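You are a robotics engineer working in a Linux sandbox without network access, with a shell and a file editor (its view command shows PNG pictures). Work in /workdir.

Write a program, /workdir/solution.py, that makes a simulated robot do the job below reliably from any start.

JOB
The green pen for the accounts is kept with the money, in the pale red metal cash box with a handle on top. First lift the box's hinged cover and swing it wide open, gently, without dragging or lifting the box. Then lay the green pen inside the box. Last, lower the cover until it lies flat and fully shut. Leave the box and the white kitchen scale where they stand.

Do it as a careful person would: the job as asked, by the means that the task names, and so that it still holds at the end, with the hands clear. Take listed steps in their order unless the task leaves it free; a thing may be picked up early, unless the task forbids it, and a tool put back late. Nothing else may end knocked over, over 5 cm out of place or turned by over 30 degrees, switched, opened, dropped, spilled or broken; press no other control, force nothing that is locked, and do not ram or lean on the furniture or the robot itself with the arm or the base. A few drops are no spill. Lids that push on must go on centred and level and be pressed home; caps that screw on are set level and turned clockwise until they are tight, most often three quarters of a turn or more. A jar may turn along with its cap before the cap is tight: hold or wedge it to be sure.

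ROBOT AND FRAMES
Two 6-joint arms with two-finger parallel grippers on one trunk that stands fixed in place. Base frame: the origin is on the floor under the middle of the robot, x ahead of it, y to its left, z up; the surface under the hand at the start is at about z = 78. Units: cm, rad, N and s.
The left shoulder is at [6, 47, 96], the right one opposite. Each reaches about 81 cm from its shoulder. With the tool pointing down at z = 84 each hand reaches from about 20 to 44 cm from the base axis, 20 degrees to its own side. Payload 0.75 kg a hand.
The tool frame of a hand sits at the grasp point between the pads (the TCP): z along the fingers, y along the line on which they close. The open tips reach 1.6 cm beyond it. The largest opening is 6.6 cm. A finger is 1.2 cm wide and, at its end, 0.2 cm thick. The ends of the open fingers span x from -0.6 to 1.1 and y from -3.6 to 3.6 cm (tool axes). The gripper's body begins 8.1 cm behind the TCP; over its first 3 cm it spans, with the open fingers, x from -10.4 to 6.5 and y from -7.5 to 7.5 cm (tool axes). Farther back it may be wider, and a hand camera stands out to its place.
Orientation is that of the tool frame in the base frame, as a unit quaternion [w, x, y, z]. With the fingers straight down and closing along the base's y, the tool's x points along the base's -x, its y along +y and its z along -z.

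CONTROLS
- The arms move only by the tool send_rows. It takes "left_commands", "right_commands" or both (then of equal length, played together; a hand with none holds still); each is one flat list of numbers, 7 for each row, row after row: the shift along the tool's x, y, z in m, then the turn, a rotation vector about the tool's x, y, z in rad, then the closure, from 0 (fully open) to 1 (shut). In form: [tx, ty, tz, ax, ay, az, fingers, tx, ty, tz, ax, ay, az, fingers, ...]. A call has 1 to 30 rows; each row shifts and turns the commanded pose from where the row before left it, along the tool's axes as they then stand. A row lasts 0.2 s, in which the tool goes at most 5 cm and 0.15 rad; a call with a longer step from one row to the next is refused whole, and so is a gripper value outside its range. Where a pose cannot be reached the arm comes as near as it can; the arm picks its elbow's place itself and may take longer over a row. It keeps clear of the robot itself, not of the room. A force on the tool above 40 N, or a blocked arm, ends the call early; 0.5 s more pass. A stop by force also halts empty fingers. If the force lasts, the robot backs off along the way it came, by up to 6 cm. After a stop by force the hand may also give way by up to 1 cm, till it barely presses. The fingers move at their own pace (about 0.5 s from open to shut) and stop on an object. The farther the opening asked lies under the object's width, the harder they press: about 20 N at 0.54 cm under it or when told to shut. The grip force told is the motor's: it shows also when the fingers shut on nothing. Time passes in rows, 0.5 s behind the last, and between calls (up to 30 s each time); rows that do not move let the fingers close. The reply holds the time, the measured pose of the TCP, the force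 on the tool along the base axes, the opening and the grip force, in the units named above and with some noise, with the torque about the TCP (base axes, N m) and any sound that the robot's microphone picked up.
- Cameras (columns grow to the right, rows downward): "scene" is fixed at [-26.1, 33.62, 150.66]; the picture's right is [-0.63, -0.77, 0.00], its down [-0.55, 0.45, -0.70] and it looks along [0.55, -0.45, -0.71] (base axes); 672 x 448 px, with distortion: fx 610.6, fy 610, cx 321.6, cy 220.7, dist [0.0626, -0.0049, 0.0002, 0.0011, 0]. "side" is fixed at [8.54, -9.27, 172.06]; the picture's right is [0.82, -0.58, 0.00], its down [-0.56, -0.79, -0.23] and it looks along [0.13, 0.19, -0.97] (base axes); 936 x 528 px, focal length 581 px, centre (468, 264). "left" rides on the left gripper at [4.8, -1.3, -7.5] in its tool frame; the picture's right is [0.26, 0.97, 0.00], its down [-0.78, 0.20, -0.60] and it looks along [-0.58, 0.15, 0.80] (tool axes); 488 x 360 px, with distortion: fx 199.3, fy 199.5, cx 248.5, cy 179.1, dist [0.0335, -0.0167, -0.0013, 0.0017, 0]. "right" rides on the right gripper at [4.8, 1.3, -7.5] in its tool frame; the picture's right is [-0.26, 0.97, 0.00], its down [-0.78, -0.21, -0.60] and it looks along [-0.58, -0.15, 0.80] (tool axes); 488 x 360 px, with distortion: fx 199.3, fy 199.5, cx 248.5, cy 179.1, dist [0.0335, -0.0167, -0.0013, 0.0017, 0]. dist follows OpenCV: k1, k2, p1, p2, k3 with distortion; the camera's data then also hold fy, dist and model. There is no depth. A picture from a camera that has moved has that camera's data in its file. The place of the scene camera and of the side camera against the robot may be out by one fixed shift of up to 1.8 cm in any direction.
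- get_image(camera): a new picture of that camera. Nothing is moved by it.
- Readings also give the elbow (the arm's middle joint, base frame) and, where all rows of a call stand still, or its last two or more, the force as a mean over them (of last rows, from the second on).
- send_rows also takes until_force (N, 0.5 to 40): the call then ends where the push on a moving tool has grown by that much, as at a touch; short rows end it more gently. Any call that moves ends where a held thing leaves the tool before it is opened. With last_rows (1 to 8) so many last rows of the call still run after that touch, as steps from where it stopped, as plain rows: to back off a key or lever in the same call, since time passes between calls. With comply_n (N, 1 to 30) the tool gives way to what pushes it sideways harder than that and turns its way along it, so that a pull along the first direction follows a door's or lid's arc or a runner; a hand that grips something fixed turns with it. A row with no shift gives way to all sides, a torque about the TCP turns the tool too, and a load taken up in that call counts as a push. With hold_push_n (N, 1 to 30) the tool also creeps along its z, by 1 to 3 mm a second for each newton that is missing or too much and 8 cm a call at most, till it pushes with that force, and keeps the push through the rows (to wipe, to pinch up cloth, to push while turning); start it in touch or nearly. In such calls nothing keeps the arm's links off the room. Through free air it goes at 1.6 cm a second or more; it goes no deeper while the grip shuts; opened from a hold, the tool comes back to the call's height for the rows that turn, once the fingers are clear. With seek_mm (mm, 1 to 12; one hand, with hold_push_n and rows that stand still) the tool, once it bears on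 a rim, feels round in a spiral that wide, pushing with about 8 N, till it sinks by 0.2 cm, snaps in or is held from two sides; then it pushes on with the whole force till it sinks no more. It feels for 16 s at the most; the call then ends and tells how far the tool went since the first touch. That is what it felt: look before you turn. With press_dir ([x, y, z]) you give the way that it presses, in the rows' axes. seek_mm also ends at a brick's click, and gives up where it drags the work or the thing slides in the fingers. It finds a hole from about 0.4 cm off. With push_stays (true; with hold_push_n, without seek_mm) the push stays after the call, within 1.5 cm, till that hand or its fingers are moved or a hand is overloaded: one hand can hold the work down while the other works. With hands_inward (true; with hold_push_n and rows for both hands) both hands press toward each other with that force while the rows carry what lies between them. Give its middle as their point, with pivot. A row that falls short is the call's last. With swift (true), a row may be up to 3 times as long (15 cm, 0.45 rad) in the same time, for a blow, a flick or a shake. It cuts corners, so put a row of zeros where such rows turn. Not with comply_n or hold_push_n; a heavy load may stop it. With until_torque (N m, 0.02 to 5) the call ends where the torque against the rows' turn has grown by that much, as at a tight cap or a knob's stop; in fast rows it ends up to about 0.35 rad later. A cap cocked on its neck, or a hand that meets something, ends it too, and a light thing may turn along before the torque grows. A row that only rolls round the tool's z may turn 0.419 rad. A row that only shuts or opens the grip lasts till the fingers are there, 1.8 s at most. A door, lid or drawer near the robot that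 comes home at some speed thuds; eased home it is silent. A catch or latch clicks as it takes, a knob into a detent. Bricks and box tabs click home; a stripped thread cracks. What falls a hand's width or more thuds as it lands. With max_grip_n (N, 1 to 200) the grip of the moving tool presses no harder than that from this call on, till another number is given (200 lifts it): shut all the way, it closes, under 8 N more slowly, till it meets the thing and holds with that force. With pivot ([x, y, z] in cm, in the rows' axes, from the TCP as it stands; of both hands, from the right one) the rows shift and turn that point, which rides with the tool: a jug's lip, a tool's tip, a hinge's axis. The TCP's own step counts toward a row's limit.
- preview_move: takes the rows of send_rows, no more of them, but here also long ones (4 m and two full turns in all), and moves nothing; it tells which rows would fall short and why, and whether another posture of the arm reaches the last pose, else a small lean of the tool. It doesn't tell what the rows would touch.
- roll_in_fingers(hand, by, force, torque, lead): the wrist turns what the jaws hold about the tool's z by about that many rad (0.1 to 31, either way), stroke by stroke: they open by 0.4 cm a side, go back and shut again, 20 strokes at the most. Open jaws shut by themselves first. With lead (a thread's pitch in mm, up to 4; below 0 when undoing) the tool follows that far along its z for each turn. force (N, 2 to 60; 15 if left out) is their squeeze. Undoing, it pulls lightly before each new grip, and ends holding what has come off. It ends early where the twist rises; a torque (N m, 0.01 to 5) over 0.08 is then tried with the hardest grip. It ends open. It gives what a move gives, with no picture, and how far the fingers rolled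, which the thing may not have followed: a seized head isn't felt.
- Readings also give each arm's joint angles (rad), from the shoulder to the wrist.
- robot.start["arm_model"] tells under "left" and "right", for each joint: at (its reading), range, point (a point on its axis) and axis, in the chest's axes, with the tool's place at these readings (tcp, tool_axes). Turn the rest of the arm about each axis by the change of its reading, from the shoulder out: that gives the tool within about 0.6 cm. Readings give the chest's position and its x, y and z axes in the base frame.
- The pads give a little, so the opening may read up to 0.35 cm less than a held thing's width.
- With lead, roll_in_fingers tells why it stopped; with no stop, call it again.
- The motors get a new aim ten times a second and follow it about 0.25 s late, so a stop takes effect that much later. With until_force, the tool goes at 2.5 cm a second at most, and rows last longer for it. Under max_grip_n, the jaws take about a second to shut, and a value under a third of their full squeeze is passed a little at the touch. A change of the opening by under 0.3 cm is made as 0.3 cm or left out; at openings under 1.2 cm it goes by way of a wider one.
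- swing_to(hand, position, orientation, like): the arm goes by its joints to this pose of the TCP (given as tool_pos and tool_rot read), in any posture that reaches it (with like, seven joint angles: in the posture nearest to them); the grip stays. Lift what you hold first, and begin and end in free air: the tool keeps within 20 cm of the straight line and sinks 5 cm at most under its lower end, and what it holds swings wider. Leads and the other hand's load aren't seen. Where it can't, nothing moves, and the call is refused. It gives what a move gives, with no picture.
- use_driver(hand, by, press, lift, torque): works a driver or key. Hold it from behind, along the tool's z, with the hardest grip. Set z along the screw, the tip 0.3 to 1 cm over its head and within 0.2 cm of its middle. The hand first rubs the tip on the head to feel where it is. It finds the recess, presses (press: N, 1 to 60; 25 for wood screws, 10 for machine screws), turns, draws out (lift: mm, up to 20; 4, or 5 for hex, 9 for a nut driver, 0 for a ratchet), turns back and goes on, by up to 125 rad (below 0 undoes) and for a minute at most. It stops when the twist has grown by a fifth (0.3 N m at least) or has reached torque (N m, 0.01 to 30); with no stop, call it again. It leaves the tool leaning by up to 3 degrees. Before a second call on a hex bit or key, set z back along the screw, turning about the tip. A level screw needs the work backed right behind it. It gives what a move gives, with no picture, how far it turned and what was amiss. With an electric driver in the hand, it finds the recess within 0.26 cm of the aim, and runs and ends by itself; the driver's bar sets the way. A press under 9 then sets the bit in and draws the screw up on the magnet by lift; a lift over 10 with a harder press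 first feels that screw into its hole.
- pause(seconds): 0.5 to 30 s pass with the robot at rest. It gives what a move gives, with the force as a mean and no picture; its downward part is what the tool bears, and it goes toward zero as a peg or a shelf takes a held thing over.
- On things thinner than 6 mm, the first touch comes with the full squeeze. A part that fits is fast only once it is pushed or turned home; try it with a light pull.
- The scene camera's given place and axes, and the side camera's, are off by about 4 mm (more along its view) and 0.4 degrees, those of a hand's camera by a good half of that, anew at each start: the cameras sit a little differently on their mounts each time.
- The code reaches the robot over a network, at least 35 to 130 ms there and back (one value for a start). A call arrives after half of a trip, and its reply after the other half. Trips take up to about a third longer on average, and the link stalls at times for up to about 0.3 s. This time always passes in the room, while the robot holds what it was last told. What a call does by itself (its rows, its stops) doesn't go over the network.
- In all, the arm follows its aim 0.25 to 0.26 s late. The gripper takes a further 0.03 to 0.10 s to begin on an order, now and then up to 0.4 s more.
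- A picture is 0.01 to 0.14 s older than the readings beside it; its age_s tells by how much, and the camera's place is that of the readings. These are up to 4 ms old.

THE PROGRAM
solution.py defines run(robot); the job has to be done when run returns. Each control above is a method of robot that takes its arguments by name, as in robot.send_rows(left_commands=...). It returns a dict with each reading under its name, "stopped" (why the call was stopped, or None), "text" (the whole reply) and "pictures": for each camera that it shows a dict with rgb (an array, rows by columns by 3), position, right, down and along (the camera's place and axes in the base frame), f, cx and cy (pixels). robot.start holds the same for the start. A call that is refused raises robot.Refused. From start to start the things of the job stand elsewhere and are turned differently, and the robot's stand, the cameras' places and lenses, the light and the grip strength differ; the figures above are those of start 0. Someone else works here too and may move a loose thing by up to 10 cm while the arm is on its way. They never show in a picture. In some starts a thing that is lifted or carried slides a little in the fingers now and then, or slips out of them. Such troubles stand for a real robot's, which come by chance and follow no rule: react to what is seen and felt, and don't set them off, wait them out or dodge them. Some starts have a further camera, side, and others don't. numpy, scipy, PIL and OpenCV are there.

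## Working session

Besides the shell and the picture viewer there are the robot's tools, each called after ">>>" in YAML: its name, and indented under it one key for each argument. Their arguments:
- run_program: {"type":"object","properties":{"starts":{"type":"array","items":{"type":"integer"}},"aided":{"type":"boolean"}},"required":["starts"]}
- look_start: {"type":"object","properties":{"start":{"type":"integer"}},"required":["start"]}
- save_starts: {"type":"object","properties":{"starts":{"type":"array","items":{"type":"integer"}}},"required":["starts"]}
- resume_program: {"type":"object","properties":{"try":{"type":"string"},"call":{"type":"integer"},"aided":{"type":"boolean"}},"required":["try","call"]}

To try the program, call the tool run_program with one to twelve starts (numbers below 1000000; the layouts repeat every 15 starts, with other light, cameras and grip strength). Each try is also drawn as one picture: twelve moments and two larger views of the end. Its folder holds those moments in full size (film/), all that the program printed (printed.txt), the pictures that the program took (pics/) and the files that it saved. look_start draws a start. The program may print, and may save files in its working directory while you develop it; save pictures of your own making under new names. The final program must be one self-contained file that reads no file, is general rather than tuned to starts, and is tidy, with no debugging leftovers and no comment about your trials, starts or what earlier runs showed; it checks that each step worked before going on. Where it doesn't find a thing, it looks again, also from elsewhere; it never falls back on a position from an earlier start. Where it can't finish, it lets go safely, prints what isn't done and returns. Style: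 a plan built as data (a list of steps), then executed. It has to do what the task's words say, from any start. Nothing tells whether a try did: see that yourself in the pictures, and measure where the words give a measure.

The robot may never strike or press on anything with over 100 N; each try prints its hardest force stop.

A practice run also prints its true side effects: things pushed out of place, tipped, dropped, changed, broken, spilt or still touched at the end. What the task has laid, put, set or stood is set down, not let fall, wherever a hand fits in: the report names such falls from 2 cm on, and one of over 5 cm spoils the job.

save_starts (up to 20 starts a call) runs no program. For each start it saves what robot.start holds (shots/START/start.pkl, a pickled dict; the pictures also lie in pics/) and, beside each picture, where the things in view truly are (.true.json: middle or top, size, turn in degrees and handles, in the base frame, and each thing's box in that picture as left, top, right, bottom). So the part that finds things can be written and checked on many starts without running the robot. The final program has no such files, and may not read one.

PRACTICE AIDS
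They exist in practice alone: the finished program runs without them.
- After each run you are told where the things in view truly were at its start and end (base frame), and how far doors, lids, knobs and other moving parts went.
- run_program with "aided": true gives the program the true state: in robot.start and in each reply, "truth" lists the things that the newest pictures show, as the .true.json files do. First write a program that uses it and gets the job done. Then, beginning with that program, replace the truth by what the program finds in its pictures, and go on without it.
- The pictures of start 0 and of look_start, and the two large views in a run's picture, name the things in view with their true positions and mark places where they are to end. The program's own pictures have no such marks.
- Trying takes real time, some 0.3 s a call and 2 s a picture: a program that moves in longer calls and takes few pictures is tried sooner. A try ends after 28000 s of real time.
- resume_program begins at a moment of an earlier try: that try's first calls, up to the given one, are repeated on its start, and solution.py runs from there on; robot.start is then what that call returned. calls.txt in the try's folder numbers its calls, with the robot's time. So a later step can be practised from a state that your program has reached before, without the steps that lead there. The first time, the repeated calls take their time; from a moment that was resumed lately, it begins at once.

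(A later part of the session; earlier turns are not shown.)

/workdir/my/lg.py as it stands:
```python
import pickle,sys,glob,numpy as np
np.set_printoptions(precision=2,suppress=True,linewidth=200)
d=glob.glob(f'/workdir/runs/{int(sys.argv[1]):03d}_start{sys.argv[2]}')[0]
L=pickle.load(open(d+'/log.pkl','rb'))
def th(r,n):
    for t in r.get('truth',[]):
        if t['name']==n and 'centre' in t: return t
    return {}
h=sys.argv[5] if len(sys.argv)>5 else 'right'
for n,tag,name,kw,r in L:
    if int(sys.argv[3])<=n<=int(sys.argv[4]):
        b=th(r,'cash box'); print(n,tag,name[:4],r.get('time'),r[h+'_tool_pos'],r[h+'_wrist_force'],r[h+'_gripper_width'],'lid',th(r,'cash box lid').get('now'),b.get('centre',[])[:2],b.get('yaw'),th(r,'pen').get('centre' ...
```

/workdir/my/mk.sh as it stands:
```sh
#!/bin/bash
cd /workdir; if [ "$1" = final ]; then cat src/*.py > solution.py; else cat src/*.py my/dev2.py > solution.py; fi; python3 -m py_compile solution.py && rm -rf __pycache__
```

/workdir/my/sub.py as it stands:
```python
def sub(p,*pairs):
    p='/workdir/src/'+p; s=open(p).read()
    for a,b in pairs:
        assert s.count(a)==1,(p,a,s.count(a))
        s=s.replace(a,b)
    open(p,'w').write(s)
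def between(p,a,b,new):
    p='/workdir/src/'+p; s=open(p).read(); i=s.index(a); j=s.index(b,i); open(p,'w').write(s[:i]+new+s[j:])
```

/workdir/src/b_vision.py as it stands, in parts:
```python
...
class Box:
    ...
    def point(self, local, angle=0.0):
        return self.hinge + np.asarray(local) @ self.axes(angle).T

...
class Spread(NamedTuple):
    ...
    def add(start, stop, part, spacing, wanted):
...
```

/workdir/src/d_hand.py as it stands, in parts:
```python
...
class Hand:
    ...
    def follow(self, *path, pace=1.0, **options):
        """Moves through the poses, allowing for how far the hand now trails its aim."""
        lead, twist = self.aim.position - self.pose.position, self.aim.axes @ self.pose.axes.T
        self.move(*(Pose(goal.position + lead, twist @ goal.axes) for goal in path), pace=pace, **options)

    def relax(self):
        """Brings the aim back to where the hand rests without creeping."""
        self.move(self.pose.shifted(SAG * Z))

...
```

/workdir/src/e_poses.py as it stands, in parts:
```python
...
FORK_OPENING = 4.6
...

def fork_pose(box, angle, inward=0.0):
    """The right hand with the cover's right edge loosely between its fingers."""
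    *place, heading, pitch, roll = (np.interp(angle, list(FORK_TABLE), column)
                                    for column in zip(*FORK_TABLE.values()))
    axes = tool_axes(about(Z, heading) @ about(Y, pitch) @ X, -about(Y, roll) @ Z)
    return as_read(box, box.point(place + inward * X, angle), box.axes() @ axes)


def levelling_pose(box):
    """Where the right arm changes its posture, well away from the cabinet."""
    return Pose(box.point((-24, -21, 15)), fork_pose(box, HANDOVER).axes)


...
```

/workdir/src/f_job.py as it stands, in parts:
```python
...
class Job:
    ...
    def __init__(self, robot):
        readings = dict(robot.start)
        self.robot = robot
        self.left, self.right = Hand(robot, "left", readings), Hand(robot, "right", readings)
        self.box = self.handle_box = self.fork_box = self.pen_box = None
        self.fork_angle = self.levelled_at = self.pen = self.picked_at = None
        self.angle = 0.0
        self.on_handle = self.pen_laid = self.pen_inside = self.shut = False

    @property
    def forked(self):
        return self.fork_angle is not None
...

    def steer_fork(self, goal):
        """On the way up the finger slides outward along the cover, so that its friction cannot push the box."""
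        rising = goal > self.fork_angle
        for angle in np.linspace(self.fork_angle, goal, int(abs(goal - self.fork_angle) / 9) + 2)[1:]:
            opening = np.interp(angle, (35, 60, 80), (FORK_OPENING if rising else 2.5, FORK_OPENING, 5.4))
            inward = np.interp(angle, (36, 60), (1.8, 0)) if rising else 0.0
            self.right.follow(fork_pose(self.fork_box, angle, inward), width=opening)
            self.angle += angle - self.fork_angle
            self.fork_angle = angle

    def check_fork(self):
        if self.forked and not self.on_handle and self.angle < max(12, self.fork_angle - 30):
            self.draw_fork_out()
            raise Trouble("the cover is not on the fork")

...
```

>>> resume_program:
  try: "023_start93"
  call: 162
  aided: true

```text
start 93: the program ran to its end; ended at 209 s after 6 calls; force stops 0; side effects: cash box lid is still touched; picture: runs/027_start93/film.png
truly, at the start (base frame, cm): cash box lid middle [49.9, -0.1, 84.7], turned to -0.0 degrees (shut 0.0, open 100.0); pen middle [37.8, -23.5, 78.5], turned -124.0 degrees; fenugreek drawer middle [63.2, -23.5, 111.9], slid to 0.0 (shut 0.0, open 11.3); cardamom drawer middle [63.2, -11.2, 111.9], slid to 0.0 (shut 0.0, open 11.3); pepper drawer middle [63.2, -23.5, 102.4], slid to 0.0 (shut 0.0, open 11.3); coriander drawer middle [63.2, -11.2, 102.4], slid to 0.0 (shut 0.0, open 11.3); fenugreek packet middle [65.0, -23.5, 110.4], turned -90.0 degrees; cardamom packet middle [65.0, -11.2, 110.4], turned -90.0 degrees; peanuts drawer middle [63.2, -23.5, 121.4], slid to 0.0 (shut 0.0, open 11.3); dried anchovies drawer middle [63.2, -11.2, 121.4], slid to 0.0 (shut 0.0, open 11.3); cash box middle [50.0, -0.1, 81.0], turned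 -90.0 degrees; peanuts packet middle [65.0, -23.5, 119.9], turned -90.0 degrees; cumin drawer middle [63.2, 1.1, 102.4], slid to 0.0 (shut 0.0, open 11.3); cloves drawer middle [63.2, 1.1, 111.9], slid to 0.0 (shut 0.0, open 11.3); turmeric drawer middle [63.2, 13.4, 102.4], slid to 0.0 (shut 0.0, open 11.3); curry powder drawer middle [63.2, 13.4, 111.9], slid to 0.0 (shut 0.0, open 11.3)
truly, at the end (base frame, cm): cash box lid middle [51.6, 0.2, 89.0], turned to 37.3 degrees (shut 0.0, open 100.0); pen middle [48.6, -0.3, 79.0], turned -90.0 degrees; cash box top [49.9, 0.2, 78.3], turned -90.0 degrees; cash box middle [49.9, 0.2, 81.0], turned -90.0 degrees; coin middle [46.0, -2.8, 78.5], turned -88.0 degrees; coin middle [49.5, 0.6, 78.5], turned -80.0 degrees; coin middle [52.9, 0.7, 78.5], turned -92.0 degrees; coin middle [45.7, 0.5, 78.5], turned -84.0 degrees; coriander drawer middle [63.2, -11.2, 102.4], slid to 0.0 (shut 0.0, open 11.3); coin middle [52.9, 3.9, 78.5], turned -83.0 degrees; coin middle [49.3, 4.0, 78.5], turned -79.0 degrees; coin middle [45.8, 3.8, 78.5], turned -85.0 degrees; kitchen scale middle [60.0, -23.1, 78.9], turned -90.0 degrees; cumin drawer middle [63.2, 1.1, 102.4], slid to 0.0 (shut 0.0, open 11.3); coin middle [49.3, 7.0, 78.5], turned -86.0 degrees; coin middle [52.7, 7.3, 78.5], turned -98.0 degrees
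truly, parts that move: cash box lid turns from 0 (shut) to 100 (open) degrees: -0 at the start, -0 to 92.9 on the way, 37.3 at the end; fenugreek drawer slides from 0 (shut) to 113 (open) mm: 0 at the start, 0 to 0 on the way, 0 at the end; cardamom drawer slides from 0 (shut) to 113 (open) mm: 0 at the start, 0 to 0 on the way, 0 at the end; pepper drawer slides from 0 (shut) to 113 (open) mm: 0 at the start, 0 to 0 on the way, 0 at the end; coriander drawer slides from 0 (shut) to 113 (open) mm: 0 at the start, 0 to 0 on the way, 0 at the end; peanuts drawer slides from 0 (shut) to 113 (open) mm: 0 at the start, 0 to 0 on the way, 0 at the end; dried anchovies drawer slides from 0 (shut) to 113 (open) mm: 0 at the start, 0 to 0 on the way, 0 at the end; cumin drawer slides from 0 (shut) to 113 (open) mm: 0 at the start, 0 to 0 on the way, 0 at the end
85 [56.88 -8.34 91.3 ] 91.0 [49.9, 0.2, 81.0] -90.0
77 [55.21 -8.15 91.96] 78.3 [49.9, 0.2, 81.0] -90.0
69 [54.14 -8.44 92.65] 71.5 [49.9, 0.2, 81.0] -90.0
61 [53.22 -9.09 92.32] 66.6 [49.9, 0.2, 81.0] -90.0
53 [52.38 -9.39 91.57] 45.0 [49.9, 0.2, 81.0] -90.0
45 [51.07 -9.63 91.2 ] 37.4 [49.9, 0.2, 81.0] -90.0
```

```bash
cd /workdir/my; python3 - <<'E'
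from sub import *
between('f_job.py','    def steer_fork(','    def check_fork(','''    def steer_fork(self, goal):
        rising = goal > self.fork_angle
        for angle in np.linspace(self.fork_angle, goal, int(np.ceil(abs(goal - self.fork_angle) / 9)) + 1)[1:]:
            opening = np.interp(angle, (35, 60, 80), (FORK_OPENING if rising else 2.5, FORK_OPENING, 5.4))
            self.right.follow(fork_pose(self.fork_box, angle, fork_slide(angle, rising)), width=opening)
            self.angle += angle - self.fork_angle
            self.fork_angle = angle

''')
sub('e_poses.py',('def fork_pose(box, angle, inward=0.0):','def fork_pose(box, angle, slide=(0, 0, 0)):'),('box.point(place + inward * X, angle)','box.point(np.add(place, slide), angle)'),
('def levelling_pose(box):','''def fork_slide(angle, rising):
    """The pushing finger slides along the cover in such a way that its friction keeps the light box in place."""
    if rising:
        return np.interp(angle, (36, 60), (1.8, 0)) * X
    return np.interp(angle, (28, 55, 80), (0, 1.4, 0)) * X + np.interp(angle, (50, 85), (0, 1)) * Y


def levelling_pose(box):'''))
sub('f_job.py',('''                break
        self.angle = 0.0

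    def release_handle''','''                break
        self.angle = 0.0
        left.relax()

    def release_handle'''))
E
./mk.sh; for s in 91 102 95; do echo $s; python3 lg.py 25 $s 12 34 left | grep -E "take_handle|lift_cover" | tail -16 | cut -c1-120; done
```

```text
91
15 take_handle send 26.7 [36.14, -0.66, 87.46] [-8.0, 16.3, 0.7] 2.76 lid -0.0 [40.0, -1.9] -90.0 
16 take_handle send 29.3 [36.2, -0.8, 87.45] [-5.9, 11.1, 2.7] 0.78 lid -0.0 [40.0, -1.9] -90.0 
17 lift_cover send 30.3 [36.2, -0.81, 87.48] [-9.1, 16.7, -2.8] 0.78 lid 0.1 [40.0, -1.9] -90.0 
18 lift_cover send 31.5 [36.27, -0.83, 87.77] [-8.0, 13.1, -3.8] 0.78 lid 1.5 [40.0, -1.9] -90.0 
19 lift_cover send 32.9 [36.44, -0.88, 88.33] [-7.3, 11.1, -5.4] 0.78 lid 4.2 [40.0, -1.9] -90.0 
20 lift_cover send 34.1 [36.73, -0.9, 88.94] [-9.8, 11.8, -4.1] 0.78 lid 7.3 [40.1, -1.9] -90.0 
21 lift_cover send 35.1 [36.91, -0.89, 89.21] [-8.6, 10.1, -5.5] 0.78 lid 8.7 [40.2, -1.9] -90.0 
22 lift_cover send 36.3 [37.03, -0.83, 89.39] [-5.5, 5.8, -7.7] 0.78 lid 9.7 [40.3, -1.9] -90.0 
23 lift_cover send 37.5 [37.37, -0.68, 89.76] [-3.7, 0.3, -8.0] 0.78 lid 11.5 [40.4, -1.7] -90.0 
24 lift_cover send 38.7 [38.01, -0.67, 90.86] [-4.5, 6.2, -6.5] 0.78 lid 17.6 [40.5, -1.7] -90.0 
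25 lift_cover send 39.5 [38.07, -0.65, 90.99] [-4.7, 9.8, -8.2] 0.78 lid 18.2 [40.5, -1.7] -90.0 
26 lift_cover send 40.3 [38.29, -0.66, 91.48] [-5.1, 12.8, -8.5] 0.78 lid 21.1 [40.4, -1.6] -90.0 
27 lift_cover send 41.1 [38.46, -0.73, 91.85] [-7.4, 17.6, -6.8] 0.78 lid 23.2 [40.2, -1.7] -90.0 
28 lift_cover send 41.9 [38.65, -0.83, 92.19] [-8.4, 19.7, -6.4] 0.78 lid 25.3 [40.1, -1.8] -89.0 
29 lift_cover send 42.7 [38.88, -0.86, 92.5] [-10.8, 23.8, -5.7] 0.78 lid 27.2 [40.1, -1.8] -89.0 
30 lift_cover send 43.5 [38.89, -0.76, 92.58] [-6.4, 13.9, -6.1] 0.78 lid 27.7 [40.0, -1.7] -89.0 
102
14 take_handle send 24.7 [35.81, -10.92, 88.18] [-6.4, 15.2, 3.4] 2.69 lid -0.0 [40.0, -11.1] -90.0 
15 take_handle send 27.6 [35.71, -11.06, 88.1] [-5.6, 9.7, 2.7] 0.78 lid 1.3 [40.1, -11.1] -90.0 
16 lift_cover send 28.6 [35.7, -11.06, 88.07] [-7.7, 14.8, 0.1] 0.78 lid 1.1 [40.1, -11.1] -90.0 
17 lift_cover send 29.8 [35.72, -11.06, 88.15] [-4.9, 12.2, -2.5] 0.78 lid 1.5 [40.1, -11.1] -90.0 
18 lift_cover send 31.4 [35.96, -11.13, 88.77] [-6.0, 11.1, -4.3] 0.78 lid 4.6 [40.2, -11.2] -90.0 
19 lift_cover send 32.8 [36.17, -11.13, 89.07] [-5.3, 5.7, -7.2] 0.78 lid 6.2 [40.2, -11.2] -90.0 
20 lift_cover send 34.3 [36.35, -11.12, 89.52] [-2.7, -2.2, -8.3] 0.78 lid 8.4 [40.3, -11.2] -90.0 
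21 lift_cover send 35.8 [36.75, -11.06, 90.1] [-2.3, -0.9, -10.6] 0.78 lid 11.4 [40.4, -11.1] -90.0 
22 lift_cover send 37.0 [37.1, -10.97, 90.68] [1.1, -7.5, -9.5] 0.78 lid 14.5 [40.4, -11.0] -90.0 
23 lift_cover send 38.0 [37.33, -10.95, 91.07] [-0.3, -1.5, -11.6] 0.78 lid 16.7 [40.4, -11.0] -90.0 
24 lift_cover send 39.1 [37.53, -10.92, 91.46] [-0.1, -0.7, -10.0] 0.78 lid 18.8 [40.4, -11.0] -90.0 
25 lift_cover send 40.1 [37.81, -10.91, 91.94] [-0.4, 3.2, -10.9] 0.78 lid 21.7 [40.4, -11.0] -90.0 
26 lift_cover send 40.9 [38.15, -10.89, 92.43] [-1.0, 6.6, -10.3] 0.78 lid 24.6 [40.3, -11.0] -90.0 
27 lift_cover send 41.8 [38.18, -10.93, 92.63] [-1.3, 8.0, -9.6] 0.78 lid 25.8 [40.2, -11.0] -90.0 
28 lift_cover send 42.8 [38.3, -11.11, 93.2] [-3.2, 10.9, -9.7] 0.78 lid 29.6 [39.8, -11.2] -90.0 
29 lift_cover send 43.8 [38.03, -11.08, 92.97] [3.2, -8.3, 3.2] 0.78 lid 27.9 [39.7, -11.1] -90.0 
95
14 take_handle send 26.8 [35.82, 9.58, 88.08] [0.5, -2.5, 4.6] 0.76 lid 0.2 [40.1, 8.8] -90.0 
15 lift_cover send 27.8 [35.81, 9.58, 88.07] [-5.0, 7.2, -2.0] 0.76 lid 0.1 [40.1, 8.8] -90.0 
16 lift_cover send 29.0 [35.84, 9.66, 88.26] [-6.4, 8.7, -5.2] 0.76 lid 1.2 [40.0, 8.9] -90.0 
17 lift_cover send 30.4 [36.03, 9.66, 88.8] [-7.5, 8.3, -4.6] 0.73 lid 3.9 [40.0, 8.9] -90.0 
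18 lift_cover send 31.8 [36.45, 9.62, 89.48] [-6.2, 8.2, -6.8] 0.73 lid 7.6 [40.2, 8.8] -90.0 
19 lift_cover send 33.3 [36.83, 9.58, 90.15] [-4.8, 7.9, -8.0] 0.56 lid 11.6 [40.1, 8.8] -90.0 
20 lift_cover send 34.1 [36.89, 9.6, 90.22] [-3.1, 6.3, -8.7] 0.56 lid 12.2 [40.1, 8.8] -90.0 
21 lift_cover send 35.1 [37.06, 9.61, 90.57] [-2.8, 5.6, -9.6] 0.56 lid 14.0 [40.1, 8.8] -90.0 
22 lift_cover send 36.1 [37.1, 9.68, 90.79] [0.1, 1.0, -11.1] 0.56 lid 15.3 [40.0, 8.9] -90.0 
23 lift_cover send 37.3 [37.67, 9.68, 91.64] [-1.2, 4.1, -11.0] 0.56 lid 20.1 [40.0, 8.9] -90.0 
24 lift_cover send 38.1 [37.79, 9.68, 91.88] [-2.7, 5.9, -10.2] 0.56 lid 21.6 [40.0, 8.9] -90.0 
25 lift_cover send 39.1 [37.93, 9.63, 92.17] [-2.7, 5.3, -10.2] 0.56 lid 23.4 [39.9, 8.9] -90.0 
26 lift_cover send 40.1 [38.24, 9.54, 92.72] [-2.6, 7.9, -10.1] 0.56 lid 26.8 [39.7, 8.8] -90.0 
27 lift_cover send 41.1 [38.37, 9.52, 92.88] [-4.5, 8.3, -9.6] 0.56 lid 28.1 [39.7, 8.8] -90.0 
28 lift_cover send 42.1 [38.98, 9.53, 93.5] [-6.5, 12.1, -9.1] 0.59 lid 32.2 [39.7, 8.8] -90.0 
29 lift_cover send 42.9 [38.92, 9.62, 93.53] [-4.8, 7.9, -8.1] 0.56 lid 32.4 [39.6, 8.9] -90.0 
```

```bash
cd /workdir; cat my/mk.sh; ls runs | tail -15; wc -l src/*.py; cat src/a_head.py src/f_job.py
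```

```text
#!/bin/bash
cd /workdir; if [ "$1" = final ]; then cat src/*.py > solution.py; else cat src/*.py my/dev2.py > solution.py; fi; python3 -m py_compile solution.py && rm -rf __pycache__
024_start86
024_start90
024_start92
025_start100
025_start101
025_start102
025_start103
025_start91
025_start95
025_start96
025_start97
025_start98
025_start99
026_start102
027_start93
   51 src/a_head.py
  317 src/b_vision.py
   77 src/c_pen.py
  128 src/d_hand.py
  147 src/e_poses.py
  491 src/f_job.py
 1211 total
"""Opens the cash box, lays the green pen in it and shuts it again.

The cover falls shut unless it is swung past upright, and a cabinet hangs right behind it, so
the hands share the swing: the left one moves it by the handle near shut, the right one takes
its side edge between the open fingers for the rest. The right hand also carries the pen.
Lengths are in cm. The box frame has its origin in the middle of the hinge, x backward, z up.
"""
from contextlib import suppress
from dataclasses import dataclass, field, replace
from typing import Callable, NamedTuple

import cv2
import numpy as np
from scipy.ndimage import map_coordinates
from scipy.spatial.transform import Rotation

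TABLE_Z = 78.0
HINGE_HEIGHT = 6.1
BODY_LOW, BODY_HIGH = (-14.1, -9.92, -5.66), (-0.17, 9.92, -0.1)
COVER_LOW, COVER_HIGH = (-14.25, -10.0, -0.1), (-0.2, 10.0, 0.95)
BODY_ROUND, COVER_ROUND = 0.85, 0.7
HANDLE = np.array([-11.6, 0.0, 3.5])
BAR_RADIUS, BAR_REACH = 0.33, 2.0
X, Y, Z = np.eye(3)


# ---------------------------------------------------------------- geometry

def unit(v):
    return np.asarray(v, float) / np.linalg.norm(v)


def turn(vector):
    return Rotation.from_rotvec(vector).as_matrix()


def about(axis, degrees):
    return turn(np.radians(degrees) * axis)


def turn_vector(matrix):
    return Rotation.from_matrix(matrix).as_rotvec()


def tool_axes(along, closing):
    """The orientation whose fingers point along one way and close as nearly as can be along another."""
    z = unit(along)
    y = unit(closing - z * (z @ closing))
    return np.column_stack([np.cross(y, z), y, z])




# ---------------------------------------------------------------- the job

SHUT, AJAR, HALF_OPEN, STEEP, WIDE_ENOUGH, WIDE_OPEN = 4.0, 15.0, 45.0, 72.0, 86.0, 92.0
ANY_ANGLE = (0, 15, 30, 45, 60, 75, 90)
BAR_WIDTHS, PEN_WIDTHS = (0.35, 1.1), (0.6, 1.5)
LOOSE = Spread(level=2.5, height=1.5, yaw=0.5, angle=3.0, skew=5.0)
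UNSURE = Spread(level=2.5, height=1.5, yaw=0.5, angle=8.0, skew=5.0)
FIRM = Spread(level=0.6, height=0.5, yaw=0.7, angle=3.0, skew=1.5)
SWINGING = Spread(level=0.5, height=0.4, yaw=0.7, angle=10.0, skew=1.0)
WATCHED = Spread(level=0.5, height=0.2, yaw=1.5, angle=8.0, skew=0.4)
FIXED_CAMERAS = ("scene", "side")


def require(condition, complaint):
    if not condition:
        raise Trouble(complaint)


class Job:
    """What is known so far, and the steps.

    A hand lies off its readings by an amount that changes with its posture, so the box is kept
    as each sees it: `box` and `handle_box` by the left hand from afar and at the handle, `fork_box`
    and `pen_box` by the right hand held level and upright. `angle` tells how far the cover is open.
    """

    def __init__(self, robot):
        readings = dict(robot.start)
        self.robot = robot
        self.left, self.right = Hand(robot, "left", readings), Hand(robot, "right", readings)
        self.box = self.handle_box = self.fork_box = self.pen_box = None
        self.fork_angle = self.levelled_at = self.pen = self.picked_at = None
        self.angle = 0.0
        self.on_handle = self.pen_laid = self.pen_inside = self.shut = False

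    @property
    def forked(self):
        return self.fork_angle is not None

    @property
    def has_pen(self):
        return self.right.closure == 1 and PEN_WIDTHS[0] < self.right.width < PEN_WIDTHS[1]

    # ---- looking

    def fixed_views(self):
        for name in FIXED_CAMERAS:
            if name in self.robot.start["pictures"]:
                yield View(self.robot.get_image(camera=name)["pictures"][name])

    def find_box(self):
        views = [View(picture) for name, picture in self.robot.start["pictures"].items() if name in FIXED_CAMERAS]
        self.rest_hands()
        box = best_fit(search_table(view, [0]) for view in [*views, *self.fixed_views()])
        for y in (8.0, -8.0):
            if not box.trusted:
                self.left.move(watching_pose(Box(np.array([42.0, y, TABLE_Z + HINGE_HEIGHT]))))
                box = search_table(self.left.view(), ANY_ANGLE)
        require(box.trusted, "no cash box is to be seen")
        self.box = replace(box, skew=np.zeros(3))

    def expected(self, earlier):
        """How the right hand should see the box now, given how it saw it earlier, if at all."""
        return replace(earlier or replace(self.box, skew=np.zeros(3)), yaw=self.box.yaw, angle=self.angle)

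    def look(self, hand, guess, spread):
        """The box as this hand's camera places it. After a poor fit the hand looks from farther off."""
        for _ in range(3):
            box = locate_box(hand.view(), guess, spread)
            if box.trusted:
                return box
            hand.move(hand.aim.shifted(np.array([-1.5, -1.0, 1.0])))
            spread = LOOSE
        raise Trouble(f"the {hand.name} camera does not make out the box")

    def box_in(self, view):
        """The box as expected; else near there with its cover at any angle; else anywhere on the table."""
        fits = []
        for angle, spread in [(self.angle, FIRM), (self.angle, LOOSE), *((angle, UNSURE) for angle in ANY_ANGLE)]:
            box = locate_box(view, replace(self.box, angle=angle), spread)
            fits.append(box if looks_shut(view, box) == (box.angle < AJAR) else replace(box, share=0.0))
            if len(fits) <= 2 and fits[-1].trusted and fits[-1].share > 0.8 and box.surprise < 12:
                return box
        return best_fit(fits) if best_fit(fits).trusted else search_table(view, ANY_ANGLE)

    def watch_box(self):
        """Takes the left hand to where it sees the whole box. A steep cover's angle is not well seen from there."""
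        if self.on_handle:
            return
        farther = np.zeros(3)
        for _ in range(4):
            self.left.move(watching_pose(self.box).shifted(farther), width=WIDEST, pace=3.5)
            box = self.box_in(self.left.view())
            if not box.trusted:
                farther += (-1.5, 1.5, 1.5)
                continue
            shift, self.box = np.linalg.norm(box.hinge - self.box.hinge), box
            if min(self.angle, box.angle) < STEEP:
                self.angle = box.angle
            if shift < 4:
                return
            self.handle_box = self.pen_box = None
            self.fork_box = self.fork_box if self.forked else None
        self.box = self.box if self.forked else None
        raise Trouble("the box is not where it was seen")

    # ---- the left hand and the handle

    def take_handle(self):
        if self.on_handle:
            return
        left, closed = self.left, self.angle < SHUT
        box = replace(self.handle_box or self.box, angle=0.0 if closed else self.angle)
        for short_by in (9.0, 5.2):
            left.reach(handle_pose(box, box.angle, short_by), width=WIDEST, tolerance=0.5)
            box = self.look(left, box, FIRM._replace(angle=0.2) if closed else FIRM)
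        left.follow(handle_pose(box, box.angle, 2.5), width=HANDLE_OPENING)
        goal = handle_pose(box, box.angle)
        left.settle(goal, 0.25)
        left.grip(6)
        self.on_handle, self.handle_box = True, replace(box, hinge=box.hinge + left.pose.position - goal.position)
        self.check_handle()

    def check_handle(self):
        if not BAR_WIDTHS[0] < self.left.width < BAR_WIDTHS[1]:
            self.release_handle()
            self.handle_box = None
            raise Trouble("the left hand does not hold the handle")

    def swing_handle(self, goal):
        """Small steps along the arc, each making up for the miss of the last, do not drag the light box."""
        left = self.left
        wanted = handle_angle(self.handle_box, left.pose)
        way = np.sign(goal - wanted)
        for _ in range(30):
            self.angle = handle_angle(self.handle_box, left.pose)
            if way * (goal - self.angle) < 1.5:
                return
            wanted += np.clip(goal - wanted, -2, 2)
            left.follow(Pose(handle_pose(self.handle_box, wanted).position, left.pose.axes), pace=0.3)
            self.check_handle()
        raise Trouble("the cover does not follow the handle")

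    def lift_cover(self):
        self.swing_handle(HANDOVER)
        self.left.relax()

    def shut_cover(self):
        """The last stretch goes at a creep, till the hand hardly sinks and the box pushes back."""
        left = self.left
        self.swing_handle(6.0)
        step = 0.3 * unit(self.handle_box.point(HANDLE, -1) - self.handle_box.point(HANDLE, 1))
        forces = [left.upward_force]
        for _ in range(20):
            height = left.pose.position[2]
            left.move(left.aim.shifted(step), pace=0.07)
            forces.append(left.upward_force)
            resting = height - left.pose.position[2] < 0.13 and forces[-1] > np.median(forces) + 3.5
            if resting or handle_angle(self.handle_box, left.pose) < -9:
                break
        self.angle = 0.0
        left.relax()

    def release_handle(self):
        """The hand rises nearly straight at first, so that no finger hooks the bar."""
        if not self.on_handle:
            return
        left, box, self.on_handle = self.left, self.handle_box, False
        clear = handle_pose(box, handle_angle(box, left.pose), 6.0)
        left.open(3.0)
        left.settle(left.pose.backed(1.1).shifted(1.1 * Z), 0.7, 4)
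        left.follow(clear, pace=2.0)

    def check_shut(self):
        self.watch_box()
        require(self.angle < SHUT, "the cover is not fully shut")
        self.shut = True

    # ---- the right hand as a fork

    def fork_cover(self):
        if self.forked:
            return
        right, box = self.right, self.expected(self.fork_box)
        opening = FORK_OPENING if self.angle < HALF_OPEN else WIDEST
        if not right.level:
            self.levelled_at = levelling_pose(box)
            right.swing(self.levelled_at, LEVEL_POSTURE)
        for distance, spread in ((14, LOOSE), (6, FIRM)):
            right.reach(fork_pose(box, box.angle).backed(distance), width=opening, tolerance=0.5)
            box = self.look(right, box, spread)
        require(abs(box.angle - self.angle) < 10, "the cover does not stand as it should")
        self.fork_box, self.fork_angle, self.angle = box, box.angle, box.angle
        right.follow(fork_pose(box, box.angle).backed(3), fork_pose(box, box.angle))
        right.settle(fork_pose(box, box.angle), 0.4)

    def steer_fork(self, goal):
        rising = goal > self.fork_angle
        for angle in np.linspace(self.fork_angle, goal, int(np.ceil(abs(goal - self.fork_angle) / 9)) + 1)[1:]:
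            opening = np.interp(angle, (35, 60, 80), (FORK_OPENING if rising else 2.5, FORK_OPENING, 5.4))
            self.right.follow(fork_pose(self.fork_box, angle, fork_slide(angle, rising)), width=opening)
            self.angle += angle - self.fork_angle
            self.fork_angle = angle

    def check_fork(self):
        if self.forked and not self.on_handle and self.angle < max(12, self.fork_angle - 30):
            self.draw_fork_out()
            raise Trouble("the cover is not on the fork")

    def hand_cover_over(self):
        if self.on_handle:
            self.steer_fork(self.fork_box.angle + 11)
            self.angle = self.fork_box.angle
            self.release_handle()
            self.watch_box()
            self.check_fork()

    def sight_cover(self, hand, earlier, spread):
        """Finds the forked cover's angle anew. Gives the box, or None if the camera does not make it out."""
        view, guess = hand.view(), replace(earlier, angle=self.angle)
        for slack in (1, 2):
            box = locate_box(view, guess, Spread(*np.multiply(spread, slack)), self.angle + np.arange(-12, 13, 4))
            if box.trusted:
                self.angle = box.angle
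                return box
        return None

    def swing_cover_up(self):
        """The fork's own camera tells how far the cover has come; the steps shrink toward the cabinet.

        Failing that, the cover is only brought to where it stays up, to be looked at from farther off.
        """
        step, before = max(0, 60 - self.angle), 0
        for _ in range(7):
            self.steer_fork(self.fork_angle + step)
            box = self.sight_cover(self.right, self.fork_box, SWINGING)
            if box is None:
                self.steer_fork(self.fork_angle + max(0, STEEP + 4 - self.angle))
                return
            if self.angle > WIDE_OPEN - 1 or WIDE_OPEN - 3 < self.angle < before + 0.4 or self.fork_angle > 108:
                break
            step, before = np.clip(0.7 * (WIDE_OPEN - self.angle), 1.2, 22), self.angle
        self.fork_box, self.fork_angle = box, self.angle

    def swing_cover_down(self):
        """The left camera tells how far the cover has come."""
        self.steer_fork(min(self.fork_angle, HALF_OPEN))
        for _ in range(6):
            box = self.sight_cover(self.left, self.box, WATCHED)
            require(box, "the left camera has lost sight of the cover")
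            self.box = box
            self.check_fork()
            if self.angle < HANDOVER + 4:
                self.right.relax()
                return
            self.steer_fork(max(self.fork_angle + 0.8 * (HANDOVER - self.angle), HANDOVER - 6))
        raise Trouble("the cover does not come down with the fork")

    def draw_fork_out(self):
        if not self.forked:
            return
        require(self.on_handle or not AJAR < self.angle < STEEP, "the cover would fall")
        pose, self.fork_angle = fork_pose(self.fork_box, self.fork_angle), None
        self.right.open(WIDEST if self.angle > STEEP else FORK_OPENING)
        self.right.follow(self.right.pose.backed(4))
        self.right.move(pose.backed(12).shifted(2 * Z))

    def check_open(self):
        self.fork_box = self.look(self.right, self.expected(self.fork_box), UNSURE)
        self.angle = self.fork_box.angle
        require(self.angle > WIDE_ENOUGH, "the cover is not wide open")

    # ---- the right hand and the pen

    def pens_in(self, view):
        """The pens that lie on the table, in the box or on the scale."""
        box = self.pen_box
        skew = box.skew if view.on_hand else np.zeros(3)
        pens = find_pens(view, skew, box.table)
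        if pens and (pens[0].on_white or box.holds(pens[0].middle)):
            pens = find_pens(view, skew, box.table + (BOX_FLOOR_HEIGHT if box.holds(pens[0].middle) else SCALE_HEIGHT))
        return [pen for pen in pens if 16 < pen.centre[0] < box.hinge[0] + 5 and -55 < box.local(pen.centre)[1] < 15]

    def look_into_box(self):
        """A pen that only fell in is to be taken up and laid properly, if the hand has room for that."""
        if self.has_pen:
            return
        right, box = self.right, self.expected(self.pen_box)
        if right.miss(peering_pose(box)) > 15:
            right.move(peering_pose(box).shifted(np.array([-5.0, -6.0, 2.0])), pace=3.5)
        for _ in range(1 if self.pen_box else 2):
            right.reach(peering_pose(box), width=WIDEST, tolerance=0.6)
            box = self.look(right, replace(box, angle=self.angle), LOOSE._replace(angle=1.5))
        self.pen_box = box
        self.pen = pen = next((pen for pen in self.pens_in(right.view()) if box.holds(pen.middle)), None)
        self.pen_inside = pen is not None and (self.pen_laid or picking_room(box, pen, picking_pose(box, pen)) < 0)
        if box.angle < WIDE_ENOUGH - 5:
            self.angle = box.angle
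            require(self.pen_inside, "the cover has not stayed open")

    def find_pen(self):
        def views():
            for pose in scouting_poses(self.pen_box):
                self.right.move(pose, pace=3.5)
                yield self.right.view()
            yield from self.fixed_views()

        for view in views():
            pens = [pen for pen in self.pens_in(view) if abs(pen.tipward) > 0.1]
            if pens:
                self.pen = pens[0]
                return
        raise Trouble("the green pen is not to be seen")

    def close_in_on_pen(self):
        """Comes down look by look, and starts afresh from above whenever the pen is not where it was."""
        right, distance = self.right, 11
        for _ in range(16):
            right.reach(picking_pose(self.pen_box, self.pen).backed(distance), width=3.6, tolerance=0.7)
            pens = [pen for pen in self.pens_in(right.view()) if np.linalg.norm(pen.centre - self.pen.centre) < 15]
            require(pens, "the pen is not where it was seen")
            shift = np.linalg.norm(pens[0].middle - self.pen.middle)
            self.pen = pens[0].facing(self.pen.way)
            if shift > 2.5 and distance < 11:
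                right.move(right.aim.shifted(6 * Z))
            if shift < 0.4 and distance < 11 and abs(self.pen.length - BARREL_LENGTH) < 1.3:
                return
            distance = 11 if shift > 2.5 else 5
        raise Trouble("the pen does not lie still")

    def grip_pen(self):
        """The pen is thin, so the hand feels for the ground; twice, as the fingers reach farther when nearly shut."""
        right = self.right
        goal = picking_pose(self.pen_box, self.pen)
        right.settle(goal.backed(2.4), 0.25, 2)
        right.follow(goal.shifted(0.9 * Z), width=PEN_OPENING)
        touch = right.upward_force + 5
        right.feel_down(0.25, 12, touch)
        right.move(right.aim.shifted(0.7 * Z))
        require(still_lies_there(right.view(), self.pen_box.skew, self.pen), "the pen has been moved")
        right.open(1.5)
        right.feel_down(0.15, 10, touch - 2)
        right.move(right.aim.shifted(0.15 * Z))
        self.picked_at, self.pen_laid = right.pose, False
        right.grip(12)
        require(self.has_pen, "the fingers missed the pen")

    def pick_up_pen(self):
        if self.has_pen or self.pen_inside:
            return
        if self.pen is None:
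            self.find_pen()
        self.close_in_on_pen()
        self.grip_pen()
        lifted = self.picked_at.shifted(2.8 * Z)
        self.right.settle(lifted, 0.9, 3)
        if not self.pen_box.holds(lifted.position):
            self.right.follow(drawn_inward(self.pen_box, lifted), pace=1.5)

    def raise_right(self):
        """Straight up to where the fingers and the pen pass over the box's rim."""
        right = self.right
        height = laying_pose(self.pen_box, PEN_OVER_BOX).position[2]
        if right.pose.position[2] < height - 1:
            goal = Pose(right.pose.position * (1, 1, 0) + height * Z, right.aim.axes)
            if self.pen_box.local(goal.position)[0] > PEN_OVER_BOX[0]:
                right.follow(goal.shifted(-4 * Z), pace=1.5)
                goal = goal.shifted(-2 * X)
            right.settle(goal, 0.8)

    def lay_pen(self):
        if self.pen_inside:
            return
        right, box = self.right, self.pen_box
        if not box.holds(right.pose.position) or right.miss(laying_pose(box)) > 7:
            self.raise_right()
            right.follow(laying_pose(box, PEN_OVER_BOX), pace=2.0)
            right.settle(laying_pose(box, PEN_OVER_BOX), 0.6)
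            right.settle(laying_pose(box).shifted(5.5 * Z), 0.4, 3)
        for above, tolerance in ((2.0, 0.5), (0.0, 0.3)):
            require(self.has_pen, "the pen has slipped from the fingers")
            right.settle(laying_pose(box).shifted(above * Z), tolerance, 3)
        self.pen_laid = True
        right.open(2.2)
        self.raise_right()
        self.look_into_box()
        require(self.pen_inside, "the pen is not in the box")

    # ---- getting clear

    def rest_left(self):
        left = self.left
        if self.on_handle or left.miss(LEFT_REST) < 3:
            return
        if self.box and self.box.local(left.pose.position)[0] > -18 and left.pose.position[2] < 100:
            left.move(watching_pose(self.box), width=WIDEST)
        left.move(left.aim.shifted(min(0, 22 - left.aim.position[0]) * X), LEFT_REST, pace=3.5)

    def rest_right(self):
        right = self.right
        if self.forked or self.has_pen or right.miss(RIGHT_REST) < 3:
            return
        if right.level:
            right.move(self.levelled_at)
            right.swing(RIGHT_REST, UPRIGHT_POSTURE)
            return
        if right.closure == 1:
            right.open(2.2)
        if self.pen_box:
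            self.raise_right()
        x, y, z = right.aim.position
        right.move(Pose(np.array([min(x, 24), y - 4, max(z, 98)]), right.aim.axes), RIGHT_REST, pace=3.5, width=WIDEST)

    def rest_hands(self):
        self.rest_right()
        self.rest_left()

    def put_pen_back(self):
        if self.has_pen:
            self.raise_right()
            above = self.picked_at.shifted((self.right.pose.position[2] - self.picked_at.position[2]) * Z)
            self.right.follow(above, self.picked_at.shifted(0.4 * Z))
            self.right.open(2.2)

    def put_cover_down(self):
        if self.on_handle:
            self.draw_fork_out()
            self.shut_cover()
        elif self.forked and self.angle < STEEP:
            self.steer_fork(14)
            self.angle = 0.0


# ---------------------------------------------------------------- the plan

@dataclass
class Step:
    goal: str
    needed: Callable[[Job], bool]
    actions: list


PLAN = [
    Step("find the cash box",
         lambda job: job.box is None,
         [Job.find_box]),
    Step("see how its cover stands",
         lambda job: not job.shut and not job.has_pen,
         [Job.rest_right, Job.watch_box, Job.check_fork]),
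    Step("lift the cover by its handle",
         lambda job: not job.pen_inside and job.angle < HALF_OPEN and not job.forked,
         [Job.take_handle, Job.lift_cover]),
    Step("swing the cover wide open",
         lambda job: not job.pen_inside and (job.angle < WIDE_ENOUGH or job.forked),
         [Job.fork_cover, Job.hand_cover_over, Job.swing_cover_up, Job.draw_fork_out, Job.check_open]),
    Step("lay the green pen in the box",
         lambda job: not job.pen_inside,
         [Job.rest_hands, Job.look_into_box, Job.pick_up_pen, Job.lay_pen]),
    Step("lower the cover",
         lambda job: job.angle > HANDOVER + 8,
         [Job.rest_right, Job.watch_box, Job.fork_cover, Job.swing_cover_down]),
    Step("shut the cover",
         lambda job: not job.shut,
         [Job.take_handle, Job.draw_fork_out, Job.shut_cover, Job.release_handle, Job.check_shut]),
    Step("take the hands clear",
         lambda job: True,
         [Job.rest_hands]),
]
LETTING_GO = [Job.put_pen_back, Job.put_cover_down, Job.release_handle, Job.draw_fork_out, Job.rest_hands]
ATTEMPTS = 8


def run(robot):
    """After any trouble the plan is gone through again, from what is then seen and held."""
    job = Job(robot)
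    for _ in range(ATTEMPTS):
        try:
            for number, step in enumerate(PLAN):
                if step.needed(job):
                    for action in step.actions:
                        action(job)
            print("Done: the green pen is in the box and the cover is shut.")
            return
        except (Trouble, robot.Refused) as trouble:
            print(f"Trouble in the step '{step.goal}': {trouble}")
    for action in LETTING_GO:
        with suppress(Trouble, robot.Refused):
            action(job)
    print("Not done: " + "; ".join(step.goal for step in PLAN[number:]) + ".")
```

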